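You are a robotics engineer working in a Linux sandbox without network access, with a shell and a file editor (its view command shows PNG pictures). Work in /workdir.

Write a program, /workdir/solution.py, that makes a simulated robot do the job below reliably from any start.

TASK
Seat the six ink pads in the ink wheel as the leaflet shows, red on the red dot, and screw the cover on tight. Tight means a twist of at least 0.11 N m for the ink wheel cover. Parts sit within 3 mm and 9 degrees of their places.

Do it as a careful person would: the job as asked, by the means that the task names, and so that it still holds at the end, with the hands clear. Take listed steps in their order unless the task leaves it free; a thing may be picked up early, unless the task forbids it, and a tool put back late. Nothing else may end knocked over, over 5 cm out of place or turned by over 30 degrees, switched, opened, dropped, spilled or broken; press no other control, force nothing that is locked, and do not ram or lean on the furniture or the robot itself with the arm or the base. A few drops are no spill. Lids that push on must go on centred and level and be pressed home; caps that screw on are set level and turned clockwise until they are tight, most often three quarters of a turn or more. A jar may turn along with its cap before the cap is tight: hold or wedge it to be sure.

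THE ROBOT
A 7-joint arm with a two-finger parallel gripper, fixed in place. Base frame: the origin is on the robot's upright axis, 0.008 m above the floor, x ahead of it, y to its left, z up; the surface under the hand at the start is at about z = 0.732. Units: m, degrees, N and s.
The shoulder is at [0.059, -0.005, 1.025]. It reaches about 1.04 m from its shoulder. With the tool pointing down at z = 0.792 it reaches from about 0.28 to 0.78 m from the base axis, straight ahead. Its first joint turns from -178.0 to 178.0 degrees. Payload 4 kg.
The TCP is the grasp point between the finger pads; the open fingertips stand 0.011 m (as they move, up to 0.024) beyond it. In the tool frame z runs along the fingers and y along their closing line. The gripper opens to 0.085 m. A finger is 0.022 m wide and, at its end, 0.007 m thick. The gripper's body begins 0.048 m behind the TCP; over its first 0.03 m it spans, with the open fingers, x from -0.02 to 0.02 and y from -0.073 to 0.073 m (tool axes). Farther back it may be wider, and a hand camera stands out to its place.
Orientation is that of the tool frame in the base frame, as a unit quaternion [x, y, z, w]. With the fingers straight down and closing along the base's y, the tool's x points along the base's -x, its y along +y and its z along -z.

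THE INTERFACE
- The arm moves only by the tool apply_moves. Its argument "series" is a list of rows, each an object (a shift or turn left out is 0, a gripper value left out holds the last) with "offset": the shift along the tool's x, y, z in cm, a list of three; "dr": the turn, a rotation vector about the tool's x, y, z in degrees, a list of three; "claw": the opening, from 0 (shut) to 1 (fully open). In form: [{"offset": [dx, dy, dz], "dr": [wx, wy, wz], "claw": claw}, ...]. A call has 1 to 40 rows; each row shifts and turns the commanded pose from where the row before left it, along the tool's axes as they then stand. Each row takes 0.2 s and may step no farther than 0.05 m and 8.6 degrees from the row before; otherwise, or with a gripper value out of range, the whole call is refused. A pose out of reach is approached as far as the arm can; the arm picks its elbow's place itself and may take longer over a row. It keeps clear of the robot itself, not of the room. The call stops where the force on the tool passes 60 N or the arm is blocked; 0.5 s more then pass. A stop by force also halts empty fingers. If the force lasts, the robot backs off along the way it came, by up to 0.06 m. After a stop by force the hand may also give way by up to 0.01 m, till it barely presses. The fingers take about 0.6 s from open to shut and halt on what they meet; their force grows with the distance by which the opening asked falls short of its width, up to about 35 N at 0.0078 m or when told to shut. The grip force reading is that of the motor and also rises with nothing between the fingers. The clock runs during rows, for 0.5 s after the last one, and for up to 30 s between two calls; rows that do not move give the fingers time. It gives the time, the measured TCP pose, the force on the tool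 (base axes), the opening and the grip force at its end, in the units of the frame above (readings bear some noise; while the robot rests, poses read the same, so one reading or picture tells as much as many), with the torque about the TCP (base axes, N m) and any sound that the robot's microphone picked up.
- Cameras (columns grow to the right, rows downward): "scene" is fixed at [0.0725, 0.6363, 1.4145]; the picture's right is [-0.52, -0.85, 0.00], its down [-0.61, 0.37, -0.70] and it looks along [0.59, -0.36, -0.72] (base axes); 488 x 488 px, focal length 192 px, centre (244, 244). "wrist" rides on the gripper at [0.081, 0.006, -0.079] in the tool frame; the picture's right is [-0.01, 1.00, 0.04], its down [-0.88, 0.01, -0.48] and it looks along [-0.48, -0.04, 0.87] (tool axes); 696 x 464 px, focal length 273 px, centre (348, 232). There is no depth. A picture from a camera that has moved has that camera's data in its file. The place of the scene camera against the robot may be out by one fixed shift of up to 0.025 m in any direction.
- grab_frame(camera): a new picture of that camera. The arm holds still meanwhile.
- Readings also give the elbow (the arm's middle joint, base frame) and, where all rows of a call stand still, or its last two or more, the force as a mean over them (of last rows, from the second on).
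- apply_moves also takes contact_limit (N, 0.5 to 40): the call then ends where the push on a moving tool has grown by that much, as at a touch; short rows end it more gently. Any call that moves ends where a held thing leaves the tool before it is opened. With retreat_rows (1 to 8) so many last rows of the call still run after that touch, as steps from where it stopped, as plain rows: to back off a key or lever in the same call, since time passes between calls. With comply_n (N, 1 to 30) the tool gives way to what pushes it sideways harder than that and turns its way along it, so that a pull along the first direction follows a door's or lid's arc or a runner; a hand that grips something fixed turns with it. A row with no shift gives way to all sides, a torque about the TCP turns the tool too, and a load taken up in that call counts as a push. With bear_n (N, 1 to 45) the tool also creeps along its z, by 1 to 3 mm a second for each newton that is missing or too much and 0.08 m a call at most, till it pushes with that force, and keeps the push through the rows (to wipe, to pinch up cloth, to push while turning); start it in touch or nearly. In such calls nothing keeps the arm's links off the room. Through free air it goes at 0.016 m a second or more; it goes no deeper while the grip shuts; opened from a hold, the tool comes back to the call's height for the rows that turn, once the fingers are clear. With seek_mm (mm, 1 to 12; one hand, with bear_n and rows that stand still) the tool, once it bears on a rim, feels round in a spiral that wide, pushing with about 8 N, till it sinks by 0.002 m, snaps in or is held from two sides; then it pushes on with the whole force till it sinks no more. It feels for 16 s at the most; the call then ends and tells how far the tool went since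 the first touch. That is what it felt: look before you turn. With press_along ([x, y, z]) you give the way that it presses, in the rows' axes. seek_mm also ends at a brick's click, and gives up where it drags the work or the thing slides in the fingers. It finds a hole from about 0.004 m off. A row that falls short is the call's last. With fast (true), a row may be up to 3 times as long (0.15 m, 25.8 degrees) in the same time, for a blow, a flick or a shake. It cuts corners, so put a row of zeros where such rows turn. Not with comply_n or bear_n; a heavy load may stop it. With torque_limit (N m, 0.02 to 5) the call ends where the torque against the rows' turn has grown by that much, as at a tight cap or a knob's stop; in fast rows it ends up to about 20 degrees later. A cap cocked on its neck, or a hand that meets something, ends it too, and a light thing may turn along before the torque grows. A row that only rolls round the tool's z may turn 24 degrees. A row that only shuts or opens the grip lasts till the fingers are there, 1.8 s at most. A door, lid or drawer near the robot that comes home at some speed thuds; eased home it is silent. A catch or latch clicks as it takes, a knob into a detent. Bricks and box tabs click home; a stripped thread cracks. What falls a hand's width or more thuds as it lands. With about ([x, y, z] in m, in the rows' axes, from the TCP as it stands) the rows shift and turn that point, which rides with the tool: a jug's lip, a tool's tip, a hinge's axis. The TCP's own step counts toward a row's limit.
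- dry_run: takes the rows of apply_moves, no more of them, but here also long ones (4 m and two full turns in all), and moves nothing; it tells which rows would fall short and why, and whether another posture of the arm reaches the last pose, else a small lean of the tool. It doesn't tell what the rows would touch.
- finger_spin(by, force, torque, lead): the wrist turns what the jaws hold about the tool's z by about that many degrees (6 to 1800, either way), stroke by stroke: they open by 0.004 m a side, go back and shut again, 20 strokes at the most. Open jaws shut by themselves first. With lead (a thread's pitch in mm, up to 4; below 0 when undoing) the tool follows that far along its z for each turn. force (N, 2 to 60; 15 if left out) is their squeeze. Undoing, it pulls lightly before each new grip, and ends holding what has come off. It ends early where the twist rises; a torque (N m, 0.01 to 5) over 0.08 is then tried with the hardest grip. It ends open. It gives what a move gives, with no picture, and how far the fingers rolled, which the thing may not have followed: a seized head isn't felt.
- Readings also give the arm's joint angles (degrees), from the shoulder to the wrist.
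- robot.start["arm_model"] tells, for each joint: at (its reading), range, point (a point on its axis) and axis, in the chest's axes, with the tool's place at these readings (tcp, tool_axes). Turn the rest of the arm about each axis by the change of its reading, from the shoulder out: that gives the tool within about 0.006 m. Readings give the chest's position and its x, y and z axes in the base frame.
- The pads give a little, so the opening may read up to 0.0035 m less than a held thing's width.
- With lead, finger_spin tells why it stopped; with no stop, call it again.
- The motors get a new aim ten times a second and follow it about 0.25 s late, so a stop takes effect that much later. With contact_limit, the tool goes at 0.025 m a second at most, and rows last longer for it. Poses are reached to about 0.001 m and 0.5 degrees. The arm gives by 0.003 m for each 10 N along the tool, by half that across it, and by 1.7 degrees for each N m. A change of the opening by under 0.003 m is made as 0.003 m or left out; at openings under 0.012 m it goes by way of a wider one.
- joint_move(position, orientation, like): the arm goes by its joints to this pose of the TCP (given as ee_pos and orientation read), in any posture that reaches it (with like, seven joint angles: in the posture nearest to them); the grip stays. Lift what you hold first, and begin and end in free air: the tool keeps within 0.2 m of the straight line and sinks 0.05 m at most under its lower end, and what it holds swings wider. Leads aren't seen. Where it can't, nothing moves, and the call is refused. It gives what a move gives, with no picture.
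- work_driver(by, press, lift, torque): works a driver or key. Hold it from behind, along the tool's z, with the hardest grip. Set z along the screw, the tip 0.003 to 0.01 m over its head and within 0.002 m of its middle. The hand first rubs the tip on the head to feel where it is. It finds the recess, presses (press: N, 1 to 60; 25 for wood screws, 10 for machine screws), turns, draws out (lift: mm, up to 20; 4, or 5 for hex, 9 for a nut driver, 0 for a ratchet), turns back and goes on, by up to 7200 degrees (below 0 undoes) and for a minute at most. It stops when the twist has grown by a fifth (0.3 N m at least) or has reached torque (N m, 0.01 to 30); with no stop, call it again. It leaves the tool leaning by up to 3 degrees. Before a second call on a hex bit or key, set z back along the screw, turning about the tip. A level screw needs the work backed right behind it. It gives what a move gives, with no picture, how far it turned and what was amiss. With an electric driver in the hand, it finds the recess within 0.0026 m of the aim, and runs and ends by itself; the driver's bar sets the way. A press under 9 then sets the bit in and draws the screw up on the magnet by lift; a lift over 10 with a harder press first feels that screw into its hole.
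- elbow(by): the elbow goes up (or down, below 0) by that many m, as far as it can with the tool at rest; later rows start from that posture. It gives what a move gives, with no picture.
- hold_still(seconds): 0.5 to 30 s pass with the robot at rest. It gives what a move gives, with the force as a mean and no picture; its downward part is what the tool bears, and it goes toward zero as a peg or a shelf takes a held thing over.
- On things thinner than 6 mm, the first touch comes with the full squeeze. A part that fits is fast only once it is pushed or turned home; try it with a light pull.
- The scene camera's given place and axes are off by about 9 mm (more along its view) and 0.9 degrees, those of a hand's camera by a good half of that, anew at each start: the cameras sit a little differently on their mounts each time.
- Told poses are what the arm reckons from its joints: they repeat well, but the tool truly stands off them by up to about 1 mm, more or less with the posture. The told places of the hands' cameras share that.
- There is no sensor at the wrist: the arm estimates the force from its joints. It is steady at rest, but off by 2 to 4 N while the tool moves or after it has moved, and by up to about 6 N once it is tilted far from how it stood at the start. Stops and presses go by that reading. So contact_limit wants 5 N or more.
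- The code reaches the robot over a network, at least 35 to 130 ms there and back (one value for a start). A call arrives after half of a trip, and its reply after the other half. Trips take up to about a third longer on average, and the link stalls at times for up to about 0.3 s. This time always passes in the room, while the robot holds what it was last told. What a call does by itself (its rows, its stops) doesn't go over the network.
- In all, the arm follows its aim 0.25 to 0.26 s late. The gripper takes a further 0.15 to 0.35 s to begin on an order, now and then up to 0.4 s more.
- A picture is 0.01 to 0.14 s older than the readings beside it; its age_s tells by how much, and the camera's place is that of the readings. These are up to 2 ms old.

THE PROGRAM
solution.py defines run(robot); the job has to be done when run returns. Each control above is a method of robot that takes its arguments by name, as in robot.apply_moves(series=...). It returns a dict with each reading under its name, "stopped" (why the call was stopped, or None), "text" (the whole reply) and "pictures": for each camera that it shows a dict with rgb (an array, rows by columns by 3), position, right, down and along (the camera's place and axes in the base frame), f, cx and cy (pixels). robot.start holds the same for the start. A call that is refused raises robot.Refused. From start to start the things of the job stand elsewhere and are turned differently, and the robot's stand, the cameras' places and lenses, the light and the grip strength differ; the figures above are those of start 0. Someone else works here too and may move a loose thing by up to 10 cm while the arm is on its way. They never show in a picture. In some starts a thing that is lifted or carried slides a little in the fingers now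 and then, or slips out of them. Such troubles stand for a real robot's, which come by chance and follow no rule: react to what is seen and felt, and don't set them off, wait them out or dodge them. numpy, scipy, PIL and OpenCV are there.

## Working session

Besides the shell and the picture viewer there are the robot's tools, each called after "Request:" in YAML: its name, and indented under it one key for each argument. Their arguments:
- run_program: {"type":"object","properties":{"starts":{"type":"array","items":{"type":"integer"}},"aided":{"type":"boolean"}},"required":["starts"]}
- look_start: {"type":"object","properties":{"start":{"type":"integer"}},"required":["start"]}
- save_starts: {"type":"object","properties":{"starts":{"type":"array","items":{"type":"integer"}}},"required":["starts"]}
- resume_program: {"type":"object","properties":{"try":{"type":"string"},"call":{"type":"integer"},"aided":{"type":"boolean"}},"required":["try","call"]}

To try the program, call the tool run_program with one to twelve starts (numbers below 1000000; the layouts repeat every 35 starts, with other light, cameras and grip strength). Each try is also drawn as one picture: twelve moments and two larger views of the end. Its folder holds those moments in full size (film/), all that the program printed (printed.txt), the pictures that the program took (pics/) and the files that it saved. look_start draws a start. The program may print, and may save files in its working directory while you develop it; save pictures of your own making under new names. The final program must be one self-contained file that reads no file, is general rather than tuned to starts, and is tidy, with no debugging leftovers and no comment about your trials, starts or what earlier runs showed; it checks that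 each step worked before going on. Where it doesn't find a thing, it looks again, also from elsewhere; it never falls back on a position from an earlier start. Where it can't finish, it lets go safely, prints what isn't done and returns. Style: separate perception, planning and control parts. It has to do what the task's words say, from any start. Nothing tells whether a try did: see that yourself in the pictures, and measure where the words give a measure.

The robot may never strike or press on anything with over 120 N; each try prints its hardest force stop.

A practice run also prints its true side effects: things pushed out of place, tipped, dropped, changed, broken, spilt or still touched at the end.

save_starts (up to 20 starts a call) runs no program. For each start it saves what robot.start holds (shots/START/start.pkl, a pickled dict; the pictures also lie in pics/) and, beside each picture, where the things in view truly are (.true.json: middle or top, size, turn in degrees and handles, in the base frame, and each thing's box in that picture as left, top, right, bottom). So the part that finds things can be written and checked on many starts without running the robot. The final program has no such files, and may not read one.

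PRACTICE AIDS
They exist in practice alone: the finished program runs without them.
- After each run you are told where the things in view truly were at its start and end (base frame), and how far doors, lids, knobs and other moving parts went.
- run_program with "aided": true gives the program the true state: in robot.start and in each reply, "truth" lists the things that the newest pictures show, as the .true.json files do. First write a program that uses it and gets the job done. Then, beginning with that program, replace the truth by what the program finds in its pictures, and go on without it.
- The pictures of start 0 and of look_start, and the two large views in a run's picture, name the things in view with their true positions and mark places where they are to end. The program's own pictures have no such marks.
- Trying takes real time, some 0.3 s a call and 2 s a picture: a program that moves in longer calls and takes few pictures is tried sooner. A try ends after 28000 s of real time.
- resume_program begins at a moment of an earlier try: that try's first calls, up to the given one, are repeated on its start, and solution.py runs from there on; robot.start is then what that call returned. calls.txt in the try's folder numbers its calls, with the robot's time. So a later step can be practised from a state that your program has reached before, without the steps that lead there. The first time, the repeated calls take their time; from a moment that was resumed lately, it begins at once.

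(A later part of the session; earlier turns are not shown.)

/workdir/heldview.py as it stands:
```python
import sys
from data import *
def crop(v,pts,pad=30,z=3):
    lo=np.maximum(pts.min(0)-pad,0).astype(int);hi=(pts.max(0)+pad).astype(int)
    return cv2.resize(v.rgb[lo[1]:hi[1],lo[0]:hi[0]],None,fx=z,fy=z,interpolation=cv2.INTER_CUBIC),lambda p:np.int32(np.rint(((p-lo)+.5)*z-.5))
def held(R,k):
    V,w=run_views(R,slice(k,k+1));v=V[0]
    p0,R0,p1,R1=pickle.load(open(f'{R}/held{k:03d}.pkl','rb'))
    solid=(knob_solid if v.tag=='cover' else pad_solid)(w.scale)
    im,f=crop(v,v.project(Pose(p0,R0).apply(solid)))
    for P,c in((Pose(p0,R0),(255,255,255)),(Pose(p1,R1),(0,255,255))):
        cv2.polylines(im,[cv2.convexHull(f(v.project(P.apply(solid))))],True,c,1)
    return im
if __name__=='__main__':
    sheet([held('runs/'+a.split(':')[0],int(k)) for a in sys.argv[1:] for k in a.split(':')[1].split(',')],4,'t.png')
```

```bash
cd /workdir && cat src/0_head.py src/1_geometry.py src/2_views.py src/5_fit.py
```

```text
"""Seat six ink pads in the ink wheel as its leaflet shows, then screw the cover on.

The file has five parts: geometry, perception, planning, control and the job itself.
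Lengths are in metres and angles in degrees. The parts' sizes are given at nominal
scale; their true scale is measured on the wheel.
"""
import itertools
from collections import Counter
from contextlib import suppress
from dataclasses import dataclass, field, replace
from functools import cached_property, lru_cache

import cv2
import numpy as np
from scipy import ndimage
from scipy.optimize import least_squares, linear_sum_assignment
from scipy.spatial import ConvexHull
from scipy.spatial.transform import Rotation

# =====================================================================================
# Geometry
# =====================================================================================

UP = np.array([0.0, 0.0, 1.0])
TABLE_HINT = 0.732          # rough height of the table, only to begin the search

WHEEL_RADIUS = 0.086
PLATE_HEIGHT = 0.0118
POCKET_DISTANCE = 0.0555    # from the stud to the middle of a pocket's round end
POCKET_WALL = 0.006
DOT_RADIUS = 0.0087
STUD_HEIGHT = 0.032         # above the plate

MAT_HEIGHT = 0.0065
CLUTTER_HEIGHT = 0.032      # of the other kit's tallest parts
STAND_SLOPE = 1.75          # rise of a leaflet for each unit that it leans back

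PAD_RADIUS = 0.015
PAD_WIDTH = 0.0291         # across two parallel faces
PAD_TIP = 0.026
PAD_BODY = 0.0158
PAD_HEIGHT = 0.020
PAD_MIDDLE = np.array([-0.002, 0.0, 0.010])

COVER_HEIGHT = 0.027
KNOB_RADIUS = 0.0148
KNOB_WIDTH = 0.0286
KNOB_FOOT = 0.032
KNOB_TOP = 0.0466
KNOB_MIDDLE = np.array([0.0, 0.0, 0.039])
THREAD_PITCH = 0.00125
THREAD_DEPTH = 0.0037
TIGHT_TWIST = 0.11          # N m

MAX_OPENING = 0.085
CAMERA_IN_TOOL = (0.081, 0.006, -0.079)


def wrap(angle):
    return (angle + 180.0) % 360.0 - 180.0


def bearing(vector):
    return float(np.degrees(np.arctan2(vector[1], vector[0])))


def direction(angle):
    """Level unit vector(s) with this bearing."""
    a = np.radians(angle)
    return np.stack([np.cos(a), np.sin(a), np.zeros_like(a)], axis=-1)


def circle(radius, count):
    return radius * direction(np.arange(count) * 360.0 / count)


def unit(vector):
    return vector / np.maximum(np.linalg.norm(vector, axis=-1, keepdims=True), 1e-12)


def level_distance(a, b):
    return np.linalg.norm(np.asarray(a)[..., :2] - np.asarray(b)[..., :2], axis=-1)


def at_height(point, z):
    return np.array([point[0], point[1], z])


def rotation(vector):
    """Rotation matrix of a rotation vector in degrees."""
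    return cv2.Rodrigues(np.radians(np.asarray(vector, float)))[0]


def rotation_vector(matrix):
    return Rotation.from_matrix(matrix).as_rotvec(degrees=True)


def angle_between(a, b):
    return float(np.degrees(np.arctan2(np.linalg.norm(np.cross(a, b)), np.dot(a, b))))


def swing(a, b):
    """Rotation vector of the shortest turn from a to b."""
    return unit(np.cross(a, b)) * angle_between(a, b)


class Pose:
    """A rigid frame: axes in the columns of R, origin at p."""

    def __init__(self, p=(0.0, 0.0, 0.0), R=None):
        self.p = np.array(p, float)
        self.R = np.eye(3) if R is None else np.array(R, float)

    def __matmul__(self, other):
        return Pose(self.p + self.R @ other.p, self.R @ other.R)

    def inverse(self):
        return Pose(-self.R.T @ self.p, self.R.T)

    def apply(self, points):
        return np.asarray(points) @ self.R.T + self.p

    def local(self, points):
        return (np.asarray(points) - self.p) @ self.R

    def shifted(self, offset):
        return Pose(self.p + offset, self.R)

    def at_height(self, z):
        return Pose(at_height(self.p, z), self.R)

    def nudged(self, step):
        """Moved along its own axes by step[:3] millimetres and step[3:] degrees."""
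        return self @ Pose(np.asarray(step[:3]) / 1000.0, rotation(step[3:6]))

    @property
    def yaw(self):
        return bearing(self.R[:, 0])

    @property
    def tilt(self):
        return angle_between(self.R[:, 2], UP)


def upright(point, yaw):
    return Pose(point, rotation(UP * yaw))


def prism(outline, levels):
    """Corners of a convex solid: the outline at each (shrink, height) level."""
    return np.vstack([outline * shrink + UP * z for shrink, z in levels])


def pad_outline():
    """A pad's frame has its origin under the round end's middle, the tip toward -x."""
    return np.vstack([PAD_RADIUS * direction(np.arange(-120.0, 121.0, 30.0)), [-PAD_TIP, 0.0, 0.0]])


def pad_solid(scale):
    return scale * prism(pad_outline(), [(1.0, 0.0012), (1.005, PAD_BODY), (0.88, PAD_HEIGHT - 0.0012)])


def knob_solid(scale):
    """The cover's frame has its origin in the middle of its lower rim."""
    outline = circle(KNOB_RADIUS, 12)
    return scale * prism(outline, [(1.0, KNOB_FOOT), (1.0, KNOB_TOP - 0.0012), (0.92, KNOB_TOP)])


def tip_reach(opening):
    """How far the fingertips stand beyond the TCP at this opening."""
    return float(np.sqrt(0.057 ** 2 - (opening / 2 - 0.005) ** 2)) - 0.033


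def box(xs, ys, zs):
    return np.array(list(itertools.product(xs, ys, zs)))


def finger_solids(opening):
    """Convex solids, in the tool's frame, that enclose both fingers."""
    half, tip = opening / 2, tip_reach(opening)
    finger = [
        box((-0.011, 0.011), (half, half + 0.0075), (tip - 0.038, tip)),
        np.vstack([box((-0.008, 0.008), (half + 0.007, half + 0.013), (tip - 0.006,)),
                   box((-0.008, 0.008), (half + 0.007, half + 0.016), (tip - 0.038,))]),
        np.vstack([box((-0.0135, 0.0135), (half, half + 0.020), (tip - 0.038,)),
                   box((-0.020, 0.020), (0.0, half + 0.045), (tip - 0.075,))])]
    return finger + [solid * (1, -1, 1) for solid in finger]


def body_solids():
    """Convex solids, in the tool's frame, that enclose the gripper's body, its camera and the wrist."""
    return [box((-0.02, 0.02), (-0.073, 0.073), (-0.09, -0.048)),
            box((-0.04, 0.112), (-0.047, 0.047), (-0.17, -0.06)),
            box((-0.08, 0.0), (-0.047, 0.047), (-0.2, -0.12)),
            prism(circle(0.05, 8), [(1.0, -0.1), (1.0, -0.36)])]


def lowest(pose, solids):
    return pose.apply(np.vstack(solids))[:, 2].min()


@dataclass(frozen=True)
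class Wheel:
    """The wheel: the middle of its plate's top, the red dot's bearing and the kit's scale."""
    centre: np.ndarray
    yaw: float
    scale: float

    @property
    def frame(self):
        return upright(self.centre, self.yaw)

    @property
    def radius(self):
        return WHEEL_RADIUS * self.scale

    @property
    def mat_z(self):
        return self.centre[2] - PLATE_HEIGHT * self.scale

    @property
    def table_z(self):
        return self.mat_z - MAT_HEIGHT

    @property
    def levels(self):
        """The heights at which a thing can lie flat."""
        return self.table_z, self.mat_z, self.centre[2]

    def seat(self, slot):
        """A seated pad's pose; slots count clockwise from the red dot."""
        yaw = self.yaw - 60.0 * slot
        return upright(self.centre + POCKET_DISTANCE * self.scale * direction(yaw), yaw)


# =====================================================================================
# Perception
# =====================================================================================

@dataclass(frozen=True)
class Calibration:
    """A camera's mounting error (mm and degrees, in its own axes) and its white balance."""
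    mount_error: tuple = (0.0,) * 6
    gains: tuple = (1.0,) * 3


class View:
    """One picture, with its camera's pose and, for the hand's camera, the hand's state."""

    def __init__(self, picture, tool=None, opening=None, calibration=Calibration()):
        axes = np.column_stack([picture["right"], picture["down"], picture["along"]])
        self.told = Pose(picture["position"], Rotation.from_matrix(axes).as_matrix())
        self.raw = np.asarray(picture["rgb"], np.uint8)
        self.f = picture["f"]
        self.middle = np.array([picture["cx"], picture["cy"]]) - 0.5
        self.tool, self.opening = tool, opening
        self.correct(calibration)

    def correct(self, calibration):
        """Set the true colours and camera pose, and mark the pixels that the fingers leave free."""
        self.rgb = np.minimum(self.raw * np.float32(calibration.gains), np.float32(255.0))
        self.camera = self.told.nudged(calibration.mount_error)
        self.free = np.ones(self.raw.shape[:2], np.uint8)
        if self.tool is not None:
            fingers = self.silhouette(finger_solids(self.opening), self.tool)
            self.free -= cv2.dilate(fingers, np.ones((5, 5), np.uint8))

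    def project(self, points, camera=None):
        local = (camera or self.camera).local(points)
        return self.f * local[..., :2] / np.maximum(local[..., 2:], 1e-3) + self.middle

    def on_plane(self, pixels, z, camera=None):
        """Where the rays through these pixels meet the level plane at z."""
        camera = camera or self.camera
        flat = (np.asarray(pixels, float) - self.middle) / self.f
        rays = np.concatenate([flat, np.ones_like(flat[..., :1])], axis=-1) @ camera.R.T
        return camera.p + rays * (z - camera.p[2]) / np.minimum(rays[..., 2:], -1e-3)

    def sample(self, pixels, image=None):
        """Values at a 2-D array of pixel places; zero outside the picture."""
        pixels = np.clip(pixels, -1e4, 1e4).astype(np.float32)
        return cv2.remap(self.rgb if image is None else image, pixels[..., 0], pixels[..., 1],
                         cv2.INTER_LINEAR)

    def shows(self, pixels):
        """Which pixels lie within the picture and clear of the fingers."""
        rows, columns = self.free.shape
        x, y = np.moveaxis(np.rint(np.clip(pixels, -1, 1e4)).astype(int), -1, 0)
        within = (x >= 1) & (x < columns - 1) & (y >= 1) & (y < rows - 1)
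        return within & (self.free[y.clip(0, rows - 1), x.clip(0, columns - 1)] > 0)

    def detail(self, points):
        """How well the ground is seen at these points: better from near and from above."""
        sight = self.camera.p - points
        return sight[..., 2] ** 2 / (sight ** 2).sum(axis=-1) ** 2

    def silhouette(self, solids, pose):
        mask = np.zeros(self.rgb.shape[:2], np.uint8)
        for solid in solids:
            corners = np.clip(self.project(pose.apply(solid)), -2e3, 2e3)
            cv2.fillConvexPoly(mask, cv2.convexHull(np.rint(corners * 16).astype(np.int32)), 1,
                               shift=4)
        return mask


class Chart:
    """A square, level grid onto which views are redrawn as if seen from straight above."""

    def __init__(self, centre, half, step):
        self.step = step
        self.size = int(round(2 * half / step)) + 1
        self.corner = np.asarray(centre) - (half, half, 0.0)
        self.points = self.point(np.dstack(np.meshgrid(*[np.arange(self.size)] * 2)))

    def point(self, cells):
        cells = np.asarray(cells, float)
        return self.corner + self.step * np.concatenate([cells, 0 * cells[..., :1]], axis=-1)

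    def cell(self, points):
        cells = np.rint((np.asarray(points)[..., :2] - self.corner[:2]) / self.step)
        return cells.astype(int).clip(0, self.size - 1)

    def read(self, image, points):
        cells = self.cell(points)
        return image[cells[..., 1], cells[..., 0]]

    def draw(self, view):
        """The view's colours on the grid, and which cells it shows."""
        pixels = view.project(self.points)
        return view.sample(pixels), view.shows(pixels)

    def disc(self, radius):
        size = 2 * int(round(radius / self.step)) + 1
        return cv2.getStructuringElement(cv2.MORPH_ELLIPSE, (size, size))


def peaks(score, spacing, least, count):
    """The highest local maxima of an image as (value, (column, row)), best first."""
    score, found = score.astype(np.float32), []
    while len(found) < count:
        _, best, _, cell = cv2.minMaxLoc(score)
        if best < least:
            break
        found.append((best, cell))
        cv2.circle(score, cell, int(spacing), float(least) - 1.0, -1)
    return found


# ---- colours ------------------------------------------------------------------------

HUES = {"red": 0.0, "orange": 21.0, "yellow": 49.0, "green": 132.0, "blue": 225.0, "purple": 263.0}
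BOARD_HUE = 210.0


def tint(rgb):
    """Colours as complex numbers whose angle is the hue and whose size is the saturation."""
    primaries = np.exp(2j * np.pi * np.arange(3) / 3).astype(np.complex64)
    return rgb @ primaries / (rgb.max(axis=-1) + 8.0)


def inkiness(rgb, colour):
    """From 0 to 1, how much each colour has this tint."""
    turned = tint(rgb) / colour
    return np.float32(np.clip(turned.real - 1.5 * abs(turned.imag), 0.0, 1.0))


def darkness(rgb):
    return -np.log(rgb.max(axis=-1) + 5.0)


def hue_misses(tints, shift=0.0):
    """Degrees by which each tint (columns) misses each ink's hue (rows)."""
    return abs(wrap(np.angle(tints, deg=True) - shift - np.array(list(HUES.values()))[:, None]))


# ---- fitting a solid's outline ------------------------------------------------------

SLIDING = (5, 5, 0.04, 0.001, 0.001, 15)    # the freedom of a thing that lies flat at a known height


def outline(view, solid, pose, count=64):
    """Points of a prism along its outline in a view, and their outward normals.

    Sides that are seen at a glancing angle mirror the ground, so their edges are left out.
    """
    corners = view.project(pose.apply(solid))
    hull = cv2.convexHull(np.float32(corners), returnPoints=False)[:, 0]
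    hull = np.append(hull, hull[0])
    sides = np.diff(corners[hull], axis=0)
    run = np.r_[0.0, np.linalg.norm(sides, axis=1).cumsum()]
    stops = (np.arange(count) + 0.5) / count * run[-1]
    points = np.column_stack([np.interp(stops, run, solid[hull, axis]) for axis in range(3)])
    side = np.searchsorted(run, stops) - 1
    outward = unit(sides[side, ::-1] * (1, -1))
    sight = unit(pose.local(view.camera.p) - points)
    on_near_end = (points[:, 2] - solid[:, 2].mean()) * sight[:, 2] > 0
    chords = np.diff(solid[hull], axis=0)[side]
    facing = abs(np.cross(unit(chords * (1, 1, 0)), sight)[:, 2])
    keep = on_near_end | ((facing > 0.35) & (chords[:, 2] == 0))
    return points[keep], outward[keep]


def find_edges(view, likeness, pixels, outward, span):
    """How far out along each normal the likeness ends (pixels), and how sharply (0 if hidden)."""
    steps = 0.5 * np.arange(-int(2 * span) - 7, int(2 * span) + 8)
    lines = pixels[:, None] + steps[:, None] * outward[:, None]
    fall = ndimage.correlate1d(view.sample(lines, likeness), np.r_[[1 / 6] * 6, 0.0, [-1 / 6] * 6], axis=1)
    shown = ndimage.minimum_filter1d(view.shows(lines), 7, axis=1)
    best = (fall * shown * (abs(steps) <= span) * (1.0 - 0.3 * (steps / span) ** 2)).argmax(axis=1)
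    change = (np.gradient(np.sqrt(view.sample(lines)), axis=1) ** 2).sum(axis=2)
    change = change * np.exp(-0.5 * ((steps - steps[best, None]) / 1.5) ** 2)
    strength = np.maximum(fall[np.arange(len(best)), best], 1e-3) * shown[:, len(steps) // 2]
    return change @ steps / (change.sum(axis=1) + 1e-9), strength


@dataclass
class Fit:
    """A solid's pose, and which share of its visible outline lies on clear edges."""
    pose: Pose
    support: float


def settle(solid, guess, sightings, spans, freedom):
    """Draw a solid's outline onto the edges in (view, likeness) pairs.

    spans: how far to search at each pass (mm); freedom: the expected error of the guess along
    and about its own axes (mm and degrees).
    """
    step = np.zeros(6)
    for span in spans:
        pose = guess.nudged(step)
        probes = [guess.nudged(step + probe) for probe in 0.1 * np.eye(6)]
        slopes, misses, strengths, grains = [], [], [], []
        for view, likeness in sightings:
            points, outward = outline(view, solid, pose)
            pixels = view.project(pose.apply(points))
            grain = 1000 * view.camera.local(pose.p)[2] / view.f
            miss, strength = find_edges(view, likeness, pixels, outward, max(span / grain, 2.0))
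            moved = view.project([probe.apply(points) for probe in probes]) - pixels
            slopes.append(10 * (moved * outward).sum(axis=2).T)
            misses.append(miss)
            strengths.append(strength)
            grains.append(np.full(len(miss), grain))
        slopes, misses, strengths, grains = map(np.concatenate, (slopes, misses, strengths, grains))
        clear, left = np.minimum(strengths / 0.25, 1.0), misses
        prior = 1.0 / np.square(freedom)
        for _ in range(3):
            weighted = slopes.T * clear ** 2 / (1.0 + (left / np.maximum(0.25 * span / grains, 0.5)) ** 2)
            change = np.linalg.solve(weighted @ slopes + np.diag(prior), weighted @ misses - prior * step)
            left = misses - slopes @ change
        step += change
    support = (clear * np.exp(-0.5 * left ** 2)).sum() / max((strengths > 0).sum(), 20)
    return Fit(guess.nudged(step), support)


def best_fit(fits):
    return max(fits, key=lambda fit: fit.support, default=None)


def fit_solid(solid, guesses, sightings, levels):
    """The pose of a solid from rough poses of its middle; it likely lies flat at one of the levels."""
    middle = Pose((solid.min(axis=0) + solid.max(axis=0)) / 2 * UP)
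    centred = solid - middle.p
    rough = sorted((settle(centred, guess, sightings, (9, 6, 4, 2), (9, 9, 5, 3, 3, 30)) for guess in guesses),
                   key=lambda fit: -fit.support)
    fit = best_fit(settle(centred, fit.pose, sightings, (4, 3, 2, 1, 1), (5, 5, 5, 15, 15, 15)) for fit in rough[:2])
    heights = np.array(levels) + middle.p[2]
    flat = best_fit(settle(centred, upright(at_height(fit.pose.p, z), fit.pose.yaw), sightings, (3, 2, 1, 1), SLIDING)
                    for z in heights)
    near = fit.pose.tilt < 7 and np.linalg.norm(fit.pose.p - flat.pose.p) < 0.0018
    if near or flat.support > fit.support - 0.09:
        fit = Fit(flat.pose, max(flat.support, fit.support))
    return Fit(fit.pose @ middle.inverse(), fit.support)


def best_views(views, place):
    """Up to four views that show this place whole and best."""
    views = [view for view in views if view.shows(view.project(place + circle(0.018, 8))).all()]
    return sorted(views, key=lambda view: -view.detail(place))[:4]


def candidates(spotter, views, charts, stands):
    """What a spotter finds before the stands, best first, as (place, feature, views of it)."""
    spots = sorted((found for chart in charts for found in spotter(views, chart)), key=lambda found: -found[0])
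    for _, place, feature in spots:
        shown = best_views(views, place)
        if stands.room_before(place) > 0 and level_distance(place, (0, 0)) > 0.29 and len(shown) >= 2:
            yield place, feature, shown


def find_pads(views, charts, wheel, stands):
    """The pads on the charts as (fit, tint)."""
    solid, pads = pad_solid(wheel.scale), []
    for place, colour, shown in itertools.islice(candidates(spot_inks, views, charts, stands), 16 * len(charts)):
        if hue_misses([colour]).min() > 25 or any(level_distance(place, fit.pose.p) < 0.024 for fit, _ in pads):
            continue
        sightings = [(view, inkiness(view.rgb, colour)) for view in shown]
        fit = fit_solid(solid, [upright(place, yaw) for yaw in range(0, 360, 45)], sightings, wheel.levels)
        if fit.support > 0.66 and fit.pose.apply(solid)[:, 2].min() > wheel.table_z - 0.004:
            face = fit.pose.apply(Chart(wheel.scale * PAD_BODY * UP, 0.006, 0.001).points)
            pads.append((fit, np.mean([tint(view.sample(view.project(face))).mean() for view in shown])))
    return pads


def learn_inks(pads):
    """The tint of each ink under this light, if these pads include all six; otherwise None.

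    The light shifts all hues alike, and by as much as red differs from orange.
    """
    if len(pads) < len(HUES):
        return None
    tolerance = np.array([8.0, 8.0, 8.0, 22.0, 14.0, 14.0])[:, None]
    doubt = np.array([10.0 * (1.0 - fit.support) for fit, _ in pads])
    matches = []
    for shift in range(-18, 19, 2):
        misses = hue_misses([colour for _, colour in pads], shift) / tolerance
        costs = misses ** 2 + doubt
        inks, chosen = linear_sum_assignment(costs)
        if misses[inks, chosen].max() < 1.0:
            matches.append((costs[inks, chosen].sum(), list(chosen)))
    return {ink: pads[k][1] for ink, k in zip(HUES, min(matches)[1])} if matches else None


def name_pads(pads, tints):
    """For each ink among these pads, its best fit."""
    named = {}
    for fit, colour in sorted(pads, key=lambda pad: pad[0].support):
        miss, ink = min((abs(np.angle(colour / known, deg=True)), ink) for ink, known in tints.items())
        if miss < 20 and abs(colour) > 0.6 * abs(tints[ink]):
            named[ink] = fit
    return named


def find_cover(views, charts, wheel, stands):
    """The fit of the clear cover, by its black knob, or None."""
    fits = [fit_solid(knob_solid(wheel.scale), [upright(place, yaw) for yaw in (0, 10, 20)],
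                      [(view, darkness(view.rgb)) for view in shown], wheel.levels)
            for place, _, shown in itertools.islice(candidates(spot_dark, views, charts, stands), 6 * len(charts))]
    return best_fit(fit for fit in fits if fit.support > 0.76)


def fit_held(view, likeness, solid, pose, resting):
    """Refine the pose of a solid between the fingers; one that still rests can't have sunk or pitched.

    The fingers mostly square a thing up, so only a clear turn in them is believed.
    """
    pivot = Pose(pose.apply(solid.mean(axis=0)), view.tool.R)
    held, deep, pitch = pivot.local(pose.apply(solid)), *((0.3, 1.0) if resting else (1.0, 2.5))

    def attempt(turn, freedom):
        return settle(held, pivot.nudged((0, 0, 0, 0, 0, turn)), [(view, likeness)], (6, 4, 2, 1, 1),
                      (1.2, 0.3, deep, 0.5, pitch, freedom))

    fit = best_fit(attempt(turn, 15.0) for turn in (0, -12, 12))
    if abs(rotation_vector(pivot.R.T @ fit.pose.R)[2]) < 6.0:
        fit = attempt(0, 0.7)
    return Fit(fit.pose @ pivot.inverse() @ pose, fit.support)
```

```bash
cd /workdir && cat src/3_wheel.py src/4_table.py src/6_kinematics.py
```

```text
# ---- the wheel ----------------------------------------------------------------------

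def spot_wheel(view, z):
    """Places, best first with their scores, where a view shows a pale disc on dark ground."""
    chart = Chart((0.0, 0.0, z), 1.0, 0.005)
    rgb, shown = chart.draw(view)
    shown = shown.astype(np.float32)
    paleness = np.log(rgb.min(axis=2) + 10.0) * shown
    offsets = Chart((0.0, 0.0, 0.0), 0.13, chart.step).points
    radius = np.linalg.norm(offsets, axis=2)
    sector = np.floor(np.arctan2(offsets[..., 1], offsets[..., 0]) / np.pi * 4) % 8

    def mean_over(cells):
        kernel = cells.astype(np.float32) / cells.sum()
        share = cv2.filter2D(shown, -1, kernel)
        return np.where(share > 0.4, cv2.filter2D(paleness, -1, kernel) / (share + 1e-6), np.nan)

    contrasts = [mean_over((sector == k) & (radius > 0.03) & (radius < 0.078))
                 - mean_over((sector == k) & (radius > 0.095) & (radius < 0.118))
                 for k in range(8)]
    score = np.sort(np.nan_to_num(contrasts), axis=0)[:6].mean(axis=0)
    distance = np.linalg.norm(chart.points[..., :2], axis=2)
    score[(distance < 0.3) | (distance > 0.9)] = 0.0
    return [(value, chart.point(cell)) for value, cell in peaks(score, 30, 0.25, 2)]


def fit_circle(points, radius=None):
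    """Middle and radius of the level circle through most of the points, and their misses."""
    xy = points[:, :2]
    best, rng = None, np.random.default_rng(0)
    for _ in range(60):
        three = xy[rng.choice(len(xy), 3, replace=False)]
        terms = np.linalg.lstsq(np.c_[2 * three, np.ones(3)], (three ** 2).sum(axis=1), rcond=None)[0]
        distances = np.linalg.norm(xy - terms[:2], axis=1)
        size = radius or np.linalg.norm(three[0] - terms[:2])
        cost = np.minimum(abs(distances - size), 0.002).sum()
        if best is None or cost < best[0]:
            best = cost, np.r_[terms[:2], size]

    def misses(x):
        return np.linalg.norm(xy - x[:2], axis=1) - (radius or x[2])

    x = least_squares(misses, best[1], loss="cauchy", f_scale=0.0004, x_scale=0.001).x
    return at_height(x, points[0, 2]), radius or x[2], misses(x)


def trace_rim(view, centre, radius, search):
    """Pixels, with their outward normals, where the plate's pale top ends against the ground."""
    spokes = direction(np.arange(0.0, 360.0, 2.0))
    spokes = spokes[spokes @ (view.camera.p - centre) < radius]
    guess = view.project(centre + radius * spokes)
    outward = view.project(centre + (radius + 0.001) * spokes) - guess
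    pixels_per_metre = 1000.0 * np.linalg.norm(outward, axis=1)
    outward = unit(outward)
    span = np.maximum(search * pixels_per_metre, 2.5)
    steps = np.arange(-span.max() - 5.0, span.max() + 5.0, 0.5)
    lines = guess[:, None] + steps[:, None] * outward[:, None]
    paleness = view.sample(lines).min(axis=2)
    shown = ndimage.minimum_filter1d(view.shows(lines), 19, axis=1)
    fall = ndimage.correlate1d(np.log(paleness + 10.0), np.r_[[1 / 8] * 8, 0.0, [-1 / 8] * 8], axis=1)
    fall = fall * shown * (abs(steps) <= span[:, None])
    rough = steps[fall.argmax(axis=1)]
    slope = np.maximum(-np.gradient(paleness, axis=1), 0.0) ** 2 * (abs(steps - rough[:, None]) <= 2.5)
    exact = slope @ steps / (slope.sum(axis=1) + 1e-9)
    good = fall.max(axis=1) > max(0.15, 0.4 * np.percentile(fall.max(axis=1), 80))
    return (guess + exact[:, None] * outward)[good], outward[good]


@dataclass
class Rim:
    """The wheel's outline in one view, as a circle on an assumed plane and as pixels."""
    centre: np.ndarray
    radius: float
    pixels: np.ndarray
    outward: np.ndarray


def find_rim(view, centre, radius, search):
    for span in (search, 0.002):
        pixels, outward = trace_rim(view, centre, radius, span)
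        if len(pixels) < 40:
            return None
        centre, radius, misses = fit_circle(view.on_plane(pixels, centre[2]))
        if not 0.7 < radius / WHEEL_RADIUS < 1.4:
            return None
    good = abs(misses) < 0.0015
    return Rim(centre, radius, pixels[good], outward[good]) if good.sum() >= 40 else None


def find_dot(view, rim):
    """The red dot's middle on the rim's plane, or None."""
    scale = rim.radius / WHEEL_RADIUS
    chart = Chart(rim.centre, rim.radius, 0.0005)
    rgb, shown = chart.draw(view)
    band = abs(level_distance(chart.points, rim.centre) - POCKET_DISTANCE * scale) < 0.016
    redness = (rgb[..., 0] - rgb[..., 1]) / (rgb[..., 0] + 10.0)
    count, _, stats, middles = cv2.connectedComponentsWithStats(np.uint8((redness > 0.35) & band & shown))
    area = np.pi * (DOT_RADIUS * scale / chart.step) ** 2
    dots = [chart.point(middles[k]) for k in range(1, count) if 0.65 < stats[k, 4] / area < 1.3]
    return dots[0] if len(dots) == 1 else None


def white_balance(sightings):
    """Gains that make the wheel's plate grey."""
    samples = []
    for view, rim, _ in sightings:
        chart = Chart(rim.centre, 0.65 * rim.radius, 0.002)
        samples.append(view.sample(view.project(chart.points), view.raw).reshape(-1, 3))
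    samples = np.vstack(samples).astype(float)
    samples = samples[(samples.max(axis=1) < 245) & (samples.min(axis=1) > 40)]
    cast = np.median(samples / samples.mean(axis=1, keepdims=True), axis=0)
    return tuple(cast.max() / cast)


def calibrate(sightings, plate_z=None):
    """Solve for the hand camera's errors and the wheel from (view, rim, dot pixel) triples.

    plate_z is the plate's height as found by touch. Returns the calibration, the wheel
    and the misfit of the worst view in millimetres.
    """
    view, rim, dot = sightings[0]
    yaw = bearing(view.on_plane(dot, rim.centre[2]) - rim.centre)
    first = np.r_[np.zeros(6), 1000 * rim.centre, yaw, 100 * rim.radius / WHEEL_RADIUS, 0.0]

    def wheel_of(x):
        return Wheel(x[6:9] / 1000, x[9], x[10] / 100)

    def misfits(x):
        wheel, glare = wheel_of(x), x[11]
        z = wheel.centre[2]
        for view, rim, dot in sightings:
            camera = view.told.nudged(x[:6])
            edge = view.on_plane(rim.pixels - glare * rim.outward, z, camera)
            yield (1000 * (level_distance(edge, wheel.centre) - wheel.radius),
                   1000 * (view.on_plane(dot, z, camera) - wheel.seat(0).p)[:2])

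    def residuals(x):
        touch = 0.0 if plate_z is None else 10.0 * (x[8] - 1000 * plate_z)
        parts = [np.r_[np.sign(edge) * 0.3 * np.sqrt(2 * np.hypot(1, edge / 0.3) - 2), 4 * dot]
                 for edge, dot in misfits(x)]
        return np.concatenate(parts + [x[:3] / 4, x[3:6] / 0.5, [x[11] / 0.5, touch]])

    x = least_squares(residuals, first).x
    worst = max(max(np.percentile(abs(edge), 80), np.linalg.norm(dot)) for edge, dot in misfits(x))
    return Calibration(tuple(x[:6]), white_balance(sightings)), wheel_of(x), worst


def pocket_walls():
    """Points just inside, on top of and just outside the six pockets' walls, in the wheel's frame."""
    corners = pad_outline()
    sides = np.roll(corners, -1, axis=0) - corners
    wall = np.array([[corner + share * side + gap * unit(np.cross(side, UP)) for gap in (0.0012, 0.003, 0.0048)]
                     for corner, side in zip(corners, sides)
                     for share in np.linspace(0.2, 0.8, int(np.linalg.norm(side) / 0.003))])
    return np.vstack([Wheel(UP * POCKET_WALL, 0.0, 1.0).seat(slot).apply(wall) for slot in range(6)])


def refind_wheel(view, wheel, search):
    """The wheel's place by its rim and pockets, within `search` of where it was; None if it's gone."""
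    centre = wheel.centre
    for span in (search, 0.002):
        pixels, _ = trace_rim(view, centre, wheel.radius, span)
        if len(pixels) < 25:
            return None
        centre, _, misses = fit_circle(view.on_plane(pixels, centre[2]), wheel.radius)
    if (abs(misses) < 0.0006).sum() < max(25, 0.6 * len(misses)):
        return None
    walls, dark = wheel.scale * pocket_walls(), darkness(view.rgb)

    def match(yaw):
        pixels = view.project(upright(centre, yaw).apply(walls))
        ridge = (view.sample(pixels, dark) @ (0.5, -1.0, 0.5))[view.shows(pixels).all(axis=1)]
        return np.clip(ridge, -0.3, 0.3).sum()

    yaw = max(wheel.yaw + np.arange(-30.0, 30.0, 0.25), key=match)
    return replace(wheel, centre=centre, yaw=yaw)


def turned_to_red(view, wheel, red):
    """The wheel, with its first slot where this view shows the red dot or the red pad."""
    def miss(slot):
        pixels = view.project(wheel.seat(slot).apply(Chart(0.004 * UP, 0.003, 0.001).points))
        return abs(tint(view.sample(pixels)).mean() - red)

    return replace(wheel, yaw=wheel.seat(min(range(6), key=miss)).yaw)


# ---- the leaflet --------------------------------------------------------------------

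def blobs(mask, least, most):
    """The connected regions with an area in this range: label image, labels and middles."""
    count, labels, stats, middles = cv2.connectedComponentsWithStats(np.uint8(mask), connectivity=4)
    chosen = [k for k in range(1, count) if least <= stats[k, 4] <= most]
    return labels, chosen, middles[chosen]


def opened(mask, size):
    return cv2.morphologyEx(np.uint8(mask), cv2.MORPH_OPEN, np.ones((size, size), np.uint8))


def read_leaflet(view):
    """The inks, clockwise from red, in the leaflet's drawing from above; None if it isn't seen.

    That drawing is the one whose six petals stand evenly round the black knob.
    """
    rgb = cv2.GaussianBlur(view.rgb, (0, 0), 0.8)
    tints, brightness = tint(rgb), rgb.max(axis=2)
    labels, chosen, petals = blobs(opened((abs(tints) > 0.21) & view.free, 3), 25, 6000)
    surround = cv2.morphologyEx(brightness, cv2.MORPH_CLOSE, np.ones((41, 41), np.uint8))
    _, _, knobs = blobs(opened((brightness < 0.55 * surround) & (abs(tints) < 0.21) & view.free, 3), 15, 2000)
    hexagon = np.vstack([direction(np.arange(0.0, 360.0, 60.0))[:, :2], [0.0, 0.0]])
    for knob in knobs if len(petals) >= 6 else ():
        offsets = petals - knob
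        ring = sorted(np.argsort(np.linalg.norm(offsets, axis=1))[:6], key=lambda k: bearing(offsets[k]))
        drawn = np.vstack([petals[ring], knob])
        warp = cv2.findHomography(drawn, hexagon)[0]
        if warp is None or abs(cv2.perspectiveTransform(drawn[None], warp)[0] - hexagon).max() > 0.1:
            continue
        misses = hue_misses([tints[labels == chosen[k]].mean() for k in ring]).T
        places, inks = linear_sum_assignment(misses ** 2)
        if misses[places, inks].max() < 25:
            return tuple(list(HUES)[ink] for ink in np.roll(inks, -inks.argmin()))
    return None


@dataclass
class Stands:
    """The leaflets' sloping stands: a frame that faces them, and their feet, strip by strip."""
    frame: Pose
    front: np.ndarray
    STRIPS = 0.012 * np.arange(-90, 91)

    @cached_property
    def points(self):
        return self.frame.apply([(foot + rise / STAND_SLOPE + inside, across, rise)
                                 for foot, across in zip(self.front, self.STRIPS) if foot < 0.5
                                 for rise in np.arange(0.0, 0.29, 0.012) for inside in (0.0, 0.04)])

    def room_before(self, point):
        """How far a point on the table lies in front of the stands."""
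        depth, across, _ = self.frame.local(point)
        return np.interp(across, self.STRIPS, self.front) - depth


def find_stands(views, wheel):
    """The stands, from where most views show paper at the table's level; None if none do."""
    chart = Chart(at_height(wheel.centre, wheel.table_z + 0.006), 0.7, 0.004)
    pale, seen = np.zeros((2, chart.size, chart.size))
    ring = wheel.centre + 0.93 * wheel.radius * direction(np.arange(0.0, 360.0, 5.0))[None]
    for view in views:
        rim = view.project(ring)
        if view.shows(rim).sum() > 20:
            white = np.median(view.sample(rim).min(axis=2)[view.shows(rim)])
            rgb, shown = chart.draw(view)
            pale += shown & (rgb.min(axis=2) > 0.62 * white) & (abs(tint(rgb)) < 0.09)
            seen += shown
    offsets = chart.points - wheel.centre
    behind = offsets @ direction(bearing(wheel.centre)) > -0.15
    paper = opened((pale >= 2) & (pale >= 0.7 * seen) & behind & (level_distance(offsets, (0, 0)) > 0.115), 3)
    labels, chosen, _ = blobs(paper, 80, np.inf)
    feet = offsets[np.isin(labels, chosen)]
    if len(feet) == 0:
        return None
    ways = direction(bearing(wheel.centre) + np.arange(-60.0, 61.0))
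    near = feet[np.argsort(level_distance(feet, (0, 0)))[:2500]]
    way = ways[np.percentile(near @ ways.T, 1, axis=0).argmax()]
    frame = upright(at_height(wheel.centre, wheel.table_z), bearing(way))
    depth, across, _ = (feet @ frame.R).T
    front = np.full(len(Stands.STRIPS), 1.0)
    np.minimum.at(front, np.searchsorted(Stands.STRIPS, across - 0.006), depth)
    return Stands(frame, ndimage.grey_opening(front, size=7))


# ---- things on the table ------------------------------------------------------------

def spot(views, chart, feature, contrast):
    """Small patches whose feature stands out all round, best first, as (score, place, feature)."""
    kernel = np.float32(chart.disc(0.009))
    kernel /= kernel.sum()
    reach = int(round(0.032 / chart.step))
    shifts = reach + np.rint(reach * direction(np.arange(0.0, 360.0, 30.0))[:, :2]).astype(int)
    scores, values, weights = 0.0, 0.0, 1e-9
    for view in views:
        rgb, shown = chart.draw(view)
        image = feature(rgb).astype(np.complex64)
        patch = cv2.filter2D(image.real, -1, kernel) + 1j * cv2.filter2D(image.imag, -1, kernel)
        patch[cv2.filter2D(np.float32(shown), -1, kernel) < 0.99] = np.nan
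        ground = np.pad(patch, reach, constant_values=np.nan)
        contrasts = np.sort([contrast(patch, ground[y:y + chart.size, x:x + chart.size]) for x, y in shifts], axis=0)
        weight = np.isfinite(contrasts[6]) * view.detail(chart.points)
        scores += weight * np.nan_to_num(contrasts[:3].mean(axis=0))
        values += weight * np.nan_to_num(patch)
        weights += weight
    values /= weights
    return [(score, chart.point(cell), values[cell[::-1]])
            for score, cell in peaks(scores / weights, 0.026 / chart.step, 0.1, 24)]


def spot_inks(views, chart):
    return spot(views, chart, tint, lambda patch, ground: np.minimum(abs(patch - ground), abs(patch) - 0.1))


def spot_dark(views, chart):
    return spot(views, chart, darkness, lambda patch, ground: (patch - ground).real)


def find_clutter(views, place, wheel, pads):
    """Points on whatever stands on the other kit's blue board near this place, pads aside."""
    chart = Chart(at_height(place, wheel.mat_z + 0.002), 0.14, 0.002)
    blue, seen = np.zeros((2, chart.size, chart.size))
    for view in views:
        rgb, shown = chart.draw(view)
        covered = view.silhouette([pad.apply(1.1 * pad_solid(wheel.scale)) for pad in pads], Pose())
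        shown &= view.sample(view.project(chart.points), covered) == 0
        tints = tint(cv2.blur(rgb, (2, 2)))
        blue += shown & (abs(tints) > 0.18) & (abs(wrap(np.angle(tints, deg=True) - BOARD_HUE)) < 25)
        seen += shown
    labels, chosen, _ = blobs(opened(blue > 0.5 * seen, 5), 300, np.inf)
    if not chosen:
        return np.zeros((0, 3))
    board = np.zeros(blue.shape, np.uint8)
    cv2.fillConvexPoly(board, cv2.convexHull(cv2.findNonZero(np.uint8(np.isin(labels, chosen)))), 1)
    feet = chart.points[opened(board & (blue < 0.12 * seen), 4) > 0]
    return np.vstack([feet[k::4] + UP * rise for k, rise in enumerate(np.linspace(0.004, CLUTTER_HEIGHT, 4))])


def find_bare_mat(views, wheel, taken):
    """Places on the wheel's grey mat, away from the taken points, as (room round it, place)."""
    chart = Chart(at_height(wheel.centre, wheel.mat_z), 0.33, 0.004)
    grey, seen = np.zeros((2, chart.size, chart.size))
    for view in views:
        rgb, shown = chart.draw(view)
        grey += shown & (abs(tint(cv2.blur(rgb, (3, 3)))) < 0.17)
        seen += shown
    bare = np.uint8((grey > 0.5 * seen) & (level_distance(chart.points, wheel.centre) < 0.32))
    columns, rows = chart.cell(taken).T
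    bare[rows, columns] = 0
    room = chart.step * cv2.distanceTransform(bare, cv2.DIST_L2, 5)
    return [(value, chart.point(cell)) for value, cell in peaks(room, 0.04 / chart.step, 0.03, 8)]


# =====================================================================================
# Planning
# =====================================================================================

FINGERS_DOWN = np.diag([-1.0, 1.0, -1.0])


def hand_pose(point, heading, lean=(0.0, 0.0, 0.0)):
    """Fingers down with the camera looking toward the heading, then leant by a rotation vector."""
    return Pose(point, rotation(lean) @ rotation(UP * heading) @ FINGERS_DOWN)


def heading_and_lean(pose):
    lean = swing(-UP, pose.R[:, 2])
    return bearing(-(rotation(-lean) @ pose.R)[:, 0]), lean


class Kinematics:
    """The arm with its elbow up, in the upright plane through shoulder and wrist."""

    def __init__(self, start):
        model = start["arm_model"]
        chest = Pose(start["chest position"], np.array(start["chest axes"]).T)
        turret, shoulder, elbow, wrist = chest.apply(np.array(model["point"])[[0, 1, 3, 5]])
        self.shoulder = at_height(turret, shoulder[2])
        self.upper = np.linalg.norm(elbow - shoulder)
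        self.fore = np.linalg.norm(wrist - elbow)
        self.hand = np.linalg.norm(chest.apply(model["tcp"]) - wrist)

    def azimuth(self, point):
        return bearing(point - self.shoulder)

    def heading(self, point, roll):
        """The heading that the last joint gives at this roll, with the fingers down."""
        return self.azimuth(point) + 180.0 + roll

    def roll(self, pose):
        return wrap(heading_and_lean(pose)[0] - self.heading(pose.p, 0.0))

    def to_wrist(self, pose):
        return pose.p - self.hand * pose.R[:, 2] - self.shoulder

    def spare_reach(self, pose):
        return self.upper + self.fore - 0.015 - np.linalg.norm(self.to_wrist(pose))

    def joints(self, pose):
        arm = self.to_wrist(pose)
        cosine = (arm @ arm - self.upper ** 2 - self.fore ** 2) / (2 * self.upper * self.fore)
        bend = np.arccos(np.clip(cosine, -1.0, 1.0))
        raised = np.arctan2(self.fore * np.sin(bend), self.upper + self.fore * np.cos(bend))
        turn, pitch, bend = bearing(arm), angle_between(arm, UP) - np.degrees(raised), np.degrees(bend)
        wrist = (rotation(UP * turn) @ rotation((0.0, pitch + bend, 0.0))).T @ pose.R
        return np.array([turn, pitch, 0.0, bend, -bearing(wrist[:, 2]), angle_between(wrist[:, 2], UP),
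                         bearing(wrist[2])])

    def comfortable(self, pose):
        """Whether the pose keeps every joint well off its limits and singular places."""
        q = self.joints(pose)
        return self.spare_reach(pose) >= 0 and q[3] < 140 and 12 < q[5] < 110 and abs(q[4]) < 150 and abs(q[6]) < 163

    def within_reach(self, pose, pivot):
        """The pose, leant about the pivot toward the arm as far as the reach demands."""
        axis = direction(self.azimuth(pivot) - 90.0)
        for lean in range(0, 60):
            turn = rotation(axis * lean)
            leant = Pose(pivot + turn @ (pose.p - pivot), turn @ pose.R)
            if self.spare_reach(leant) >= 0:
                break
        return leant

    def path(self, start, goal, step):
        """Poses on the straight way to the goal; the roll never crosses the last joint's stop."""
        (_, lean0), (_, lean1) = heading_and_lean(start), heading_and_lean(goal)
        roll0, roll1 = self.roll(start), self.roll(goal)

        def between(t):
            point = start.p + t * (goal.p - start.p)
            return hand_pose(point, self.heading(point, roll0 + t * (roll1 - roll0)), lean0 + t * (lean1 - lean0))

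        count = max(1, int(np.ceil(np.linalg.norm(goal.p - start.p) / step)), int(abs(roll1 - roll0) / 90) + 1)
        while True:
            poses = [between(t) for t in np.linspace(0.0, 1.0, count + 1)]
            turn = max(np.linalg.norm(rotation_vector(a.R.T @ b.R)) for a, b in zip(poses, poses[1:]))
            if turn <= 8.0:
                return poses[1:]
            count = int(np.ceil(count * turn / 7.9))
```

View /workdir/t.png

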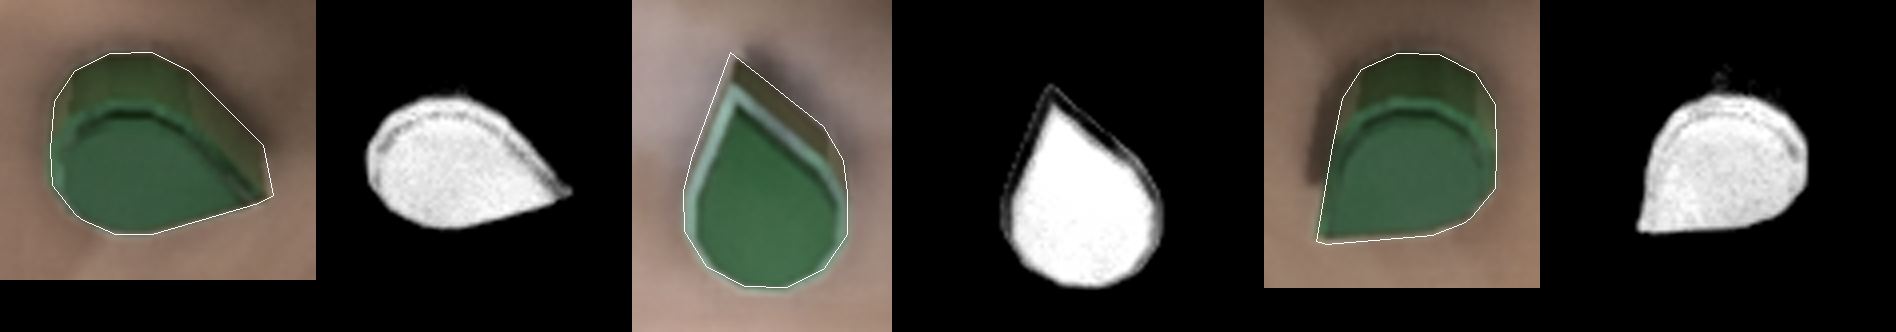

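```bash
cd /workdir && cat t4.py; cat dev/rec.py dev/trace.py; cat brief.py; cat ed.py; ls; ls runs | tail -20; df -h /workdir
```

```text
from data import *
from heldview import crop
R='runs/015_start1';V,w=run_views(R,slice(46,49));order,tints=pickle.load(open(R+'/stock.pkl','rb'))
ims=[];solid=pad_solid(w.scale);place=np.array([.803,-.082,.75])
ch=Chart(at_height(place,w.mat_z+.009),.15,.002);sp=[s for s in spot_inks(V,ch) if level_distance(s[1],place)<.02];print(sp,tints['green'])
S=[(v,inkiness(v.rgb,sp[0][2])) for v in V]
f=fit_solid(solid,[upright(place,y) for y in range(0,360,45)],S,w.levels);print(f.support)
for v,l in S:
    im,g=crop(v,v.project(f.pose.apply(solid)),12,4);cv2.polylines(im,[cv2.convexHull(g(v.project(f.pose.apply(solid))))],True,(255,255,255),1);ims.append(im)
    v.rgb=np.dstack([l*255]*3);ims.append(crop(v,v.project(f.pose.apply(solid)),12,4)[0])
sheet(ims,6,'t.png')

# ---- dev wrapper ----
import pickle as _pk, time as _time
class _Rec:
    def __init__(s,robot):
        s._r=robot; s.start=robot.start; s.Refused=robot.Refused; s.last=robot.start; s.n=0; s.k=0; s.log=open('moves.txt','w'); s.truth=robot.start.get('truth',[]); s.tag=''; s.tz=[]
    def __getattr__(s,name):
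        f=getattr(s._r,name)
        def call(**k):
            import sys
            r=f(**k); s.n+=1
            fr=sys._getframe(1);st=[]
            while fr and fr.f_code.co_name!='run': st.append(fr.f_code.co_name);fr=fr.f_back
            st='<'.join(st)
            if name=='grab_frame':
                s.truth=r.get('truth',[])
                pic=dict(list(r['pictures'].values())[0]); pic['rgb']=cv2.imencode('.png',np.asarray(pic['rgb']))[1]
                _pk.dump({'pic':pic,'cam':k['camera'],'reading':{a:b for a,b in s.last.items() if a not in('pictures','truth')},'truth':r.get('truth'),'call':s.n,'stack':st,'tag':s.tag},open(f'v{s.k:03d}.pkl','wb'))
                print(s.n,'PIC',s.k,st,file=s.log,flush=True); s.k+=1
            else:
                s.last=r;s.tz.append(r['wrist_torque'][2])
                extra=[l for l in r['text'].split('\n') if not l.startswith(('t:','ee_pos','orient','force','mean force','wrist_t','width','finger_f','joint','elbow','chest'))]
                print(s.n,name[:6],{a:(len(b) if a=='series' else b) for a,b in k.items() if a not in('position','orientation','like')},'t',r['t'],r['ee_pos'],'F',r['force'],'Tz',r['wrist_torque'][2],'w',r['width'],'q',[int(round(q)) for q in r['joint angles']],' '.join(e[:90] for e in extra),'STOPPED' if r['stopped'] else '',st,file=s.log,flush=True)
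            return r
        return call
_run=run
def run(robot):
    import traceback,sys
    np.set_printoptions(precision=2,suppress=True,linewidth=200)
    R=_Rec(robot);G=globals();LOG=open('log.txt','w')
    def log(*a): print(R.n,'v%d'%(R.k-1),*a,file=LOG,flush=True)
    _p=print
    G['print']=lambda *a,**k:(_p(*a,**k),None if 'file' in k else log('>>',*a))
    def hook(cls,name,post,pre=None):
        f=G[name] if cls is None else getattr(cls,name)
        def g(*a,**k):
            if pre: pre(*a,**k)
            r=f(*a,**k)
            try: post(r,*a,**k)
            except Exception: log('HOOK',name,traceback.format_exc()[-200:])
            return r
        if cls is None: G[name]=g
        else: setattr(cls,name,g)
    def rel(a,b):
        d=a.inverse()@b;return np.r_[1000*d.p,rotation_vector(d.R)].round(1)
    def dump(s):
        sc=s.scene;w=sc.wheel;c=s.arm.calibration
        return ((c.mount_error,c.gains),w.centre,w.yaw,w.scale)
    def truth(sc,name):
        p=sc.poses[name].apply(sc.wheel.scale*np.array((0,0,.0233) if name==COVER else (-.0055,0,.01)))
        T=[t for t in R.truth or [] if t['name']==('ink wheel cover' if name==COVER else 'petal ink pad')]
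        if not T: return ''
        t=min(T,key=lambda t:level_distance(t['centre'],p));return 'ERR %s yaw %.0f true tilt %d'%((1000*(p-t['centre'])).round(1),wrap(sc.poses[name].yaw-t['yaw']-90) if name!=COVER else t['yaw'],t['tilt'])
    hook(Scout,'measure_wheel',lambda r,s:(_pk.dump(dump(s),open('cal.pkl','wb')),log('wheel',(1000*s.scene.wheel.centre).round(1),'%.1f %.3f'%(s.scene.wheel.yaw,s.scene.wheel.scale))))
    hook(Scout,'take_stock',lambda r,s:(_pk.dump((s.scene.order,s.scene.tints),open('stock.pkl','wb')),log('stock',s.scene.order,[int(np.angle(t,deg=True)) for t in s.scene.tints.values()])))
    hook(Scout,'locate',lambda r,s,n:log('locate',n,(1000*(s.scene.poses[n].p-s.scene.wheel.mat_z*UP)).round(1),'tilt %.0f'%s.scene.poses[n].tilt,truth(s.scene,n)),lambda s,n:setattr(R,'tag',n))
    hook(Scout,'search',lambda r,s,n:log('SEARCH',n))
    last={}
    hook(None,'settle',lambda r,solid,guess,*a,**k:last.update(fit=r,guess=guess))
    hook(Scout,'is_there',lambda r,s,n,v,*a,**k:log(' there' if r else ' NOT THERE',n,'%.2f'%last['fit'].support,rel(last['guess'],last['fit'].pose)))
    hook(None,'refind_wheel',lambda r,v,w,s:log(' rim',r and ((1000*(r.centre-w.centre))[:2].round(1),round(float(r.yaw-w.yaw),1))))
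    def held(r,view,l,solid,pose,*a):
        piv=Pose(pose.apply(solid.mean(0)),view.tool.R);log('  held','%.2f'%r.support,rel(piv,r.pose@pose.inverse()@piv),'w %.1f'%(1000*view.opening))
        _pk.dump((pose.p,pose.R,r.pose.p,r.pose.R),open('held%03d.pkl'%(R.k-1),'wb'))
    hook(None,'fit_held',held)
    hook(Planner,'transfer',lambda r,s,n,g,t:log(' plan',n,'%.1f'%r.cost,r.grip and 'head %.0f pitch %.0f cost %.1f roll %.0f->%.0f'%(heading_and_lean(r.grip.hold)[0],angle_between(r.grip.hold.R[:,2],-UP),r.grip.cost,s.kinematics.roll(s.scene.poses[n]@r.grip.reach),s.kinematics.roll(r.target@r.grip.hold))))
    hook(Hand,'pull_tight',lambda r,s,g:log('TIGHT' if r else 'not tight',R.tz[-6:]))
    hook(Scout,'find_wheel_again',lambda r,s:log('again',(1000*s.scene.wheel.centre).round(1),'%.1f'%s.scene.wheel.yaw))
    hook(Hand,'lower',lambda r,s,t,*a,**k:log(' lower gap %.1f'%(1000*r),rel(t@s.grip.hold,s.arm.pose),s.arm.reading['force']))
    try: _run(R)
    except Exception: G['print']('CRASH',traceback.format_exc()[-700:])
    R.tag='end'
    R.grab_frame(camera='wrist');R.grab_frame(camera='scene')
import sys,re,glob
from data import runs
for R in runs(sys.argv[1]):
    L=open(R+'/log.txt').read().split('\n');M=open(R+'/moves.txt').read().split('\n')
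    gaps=[l.split()[4] for l in L if 'lower gap' in l];costs=[l.split()[4] for l in L if ' plan ' in l]
    held=[float(l.split()[3]) for l in L if '  held' in l];th=[float(l.split()[4]) for l in L if ' there' in l and '>>' not in l]
    print(R[5:],'gaps',*gaps,'| costs',*costs,'| min held',min(held,default=0),'there',min(th,default=0),'elbow',sum(' elbow ' in m for m in M))
    for l in L:
        if re.search('NOT THERE|SEARCH|TIGHT|not tight|rim None|HOOK|>> (?!Done)|UPEND',l): print('    ',l[:170])
    if not any('>> Done' in l for l in L): print('    ***** NOT DONE')
def sub(p,a,b):
    s=open(p).read();assert s.count(a)==1,(p,a,s.count(a));open(p,'w').write(s.replace(a,b))
def cut(p,a,b,new):
    s=open(p).read();i=s.index(a);j=s.index(b,i+1) if b else len(s);open(p,'w').write(s[:i]+new+s[j:])
brief.py
build.sh
cal0.py
common.py
data.py
dev
ed.py
exp1.py
exp2.py
exp3.py
exp4.py
exp5.py
exp6.py
heldview.py
locset.py
ov.txt
overview.py
padset.py
pics
runs
shots
show.py
sol.py
solution.py
src
start0
stats.py
t.png
t.py
t1.py
t2.py
t3.py
t3.txt
t3a.txt
t3b.txt
t3c.txt
t4.py
truth.py
tz.py
versions
vs.py
x5.npy
012_start8
013_start0
013_start2
013_start8
014_start13
014_start2
014_start20
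014_start9
015_start1
015_start10
015_start11
015_start12
015_start14
015_start15
015_start16
015_start3
015_start4
015_start5
015_start6
015_start7
Filesystem      Size  Used Avail Use% Mounted on
/dev/vda        252G  3.7G   78G   5% /
```

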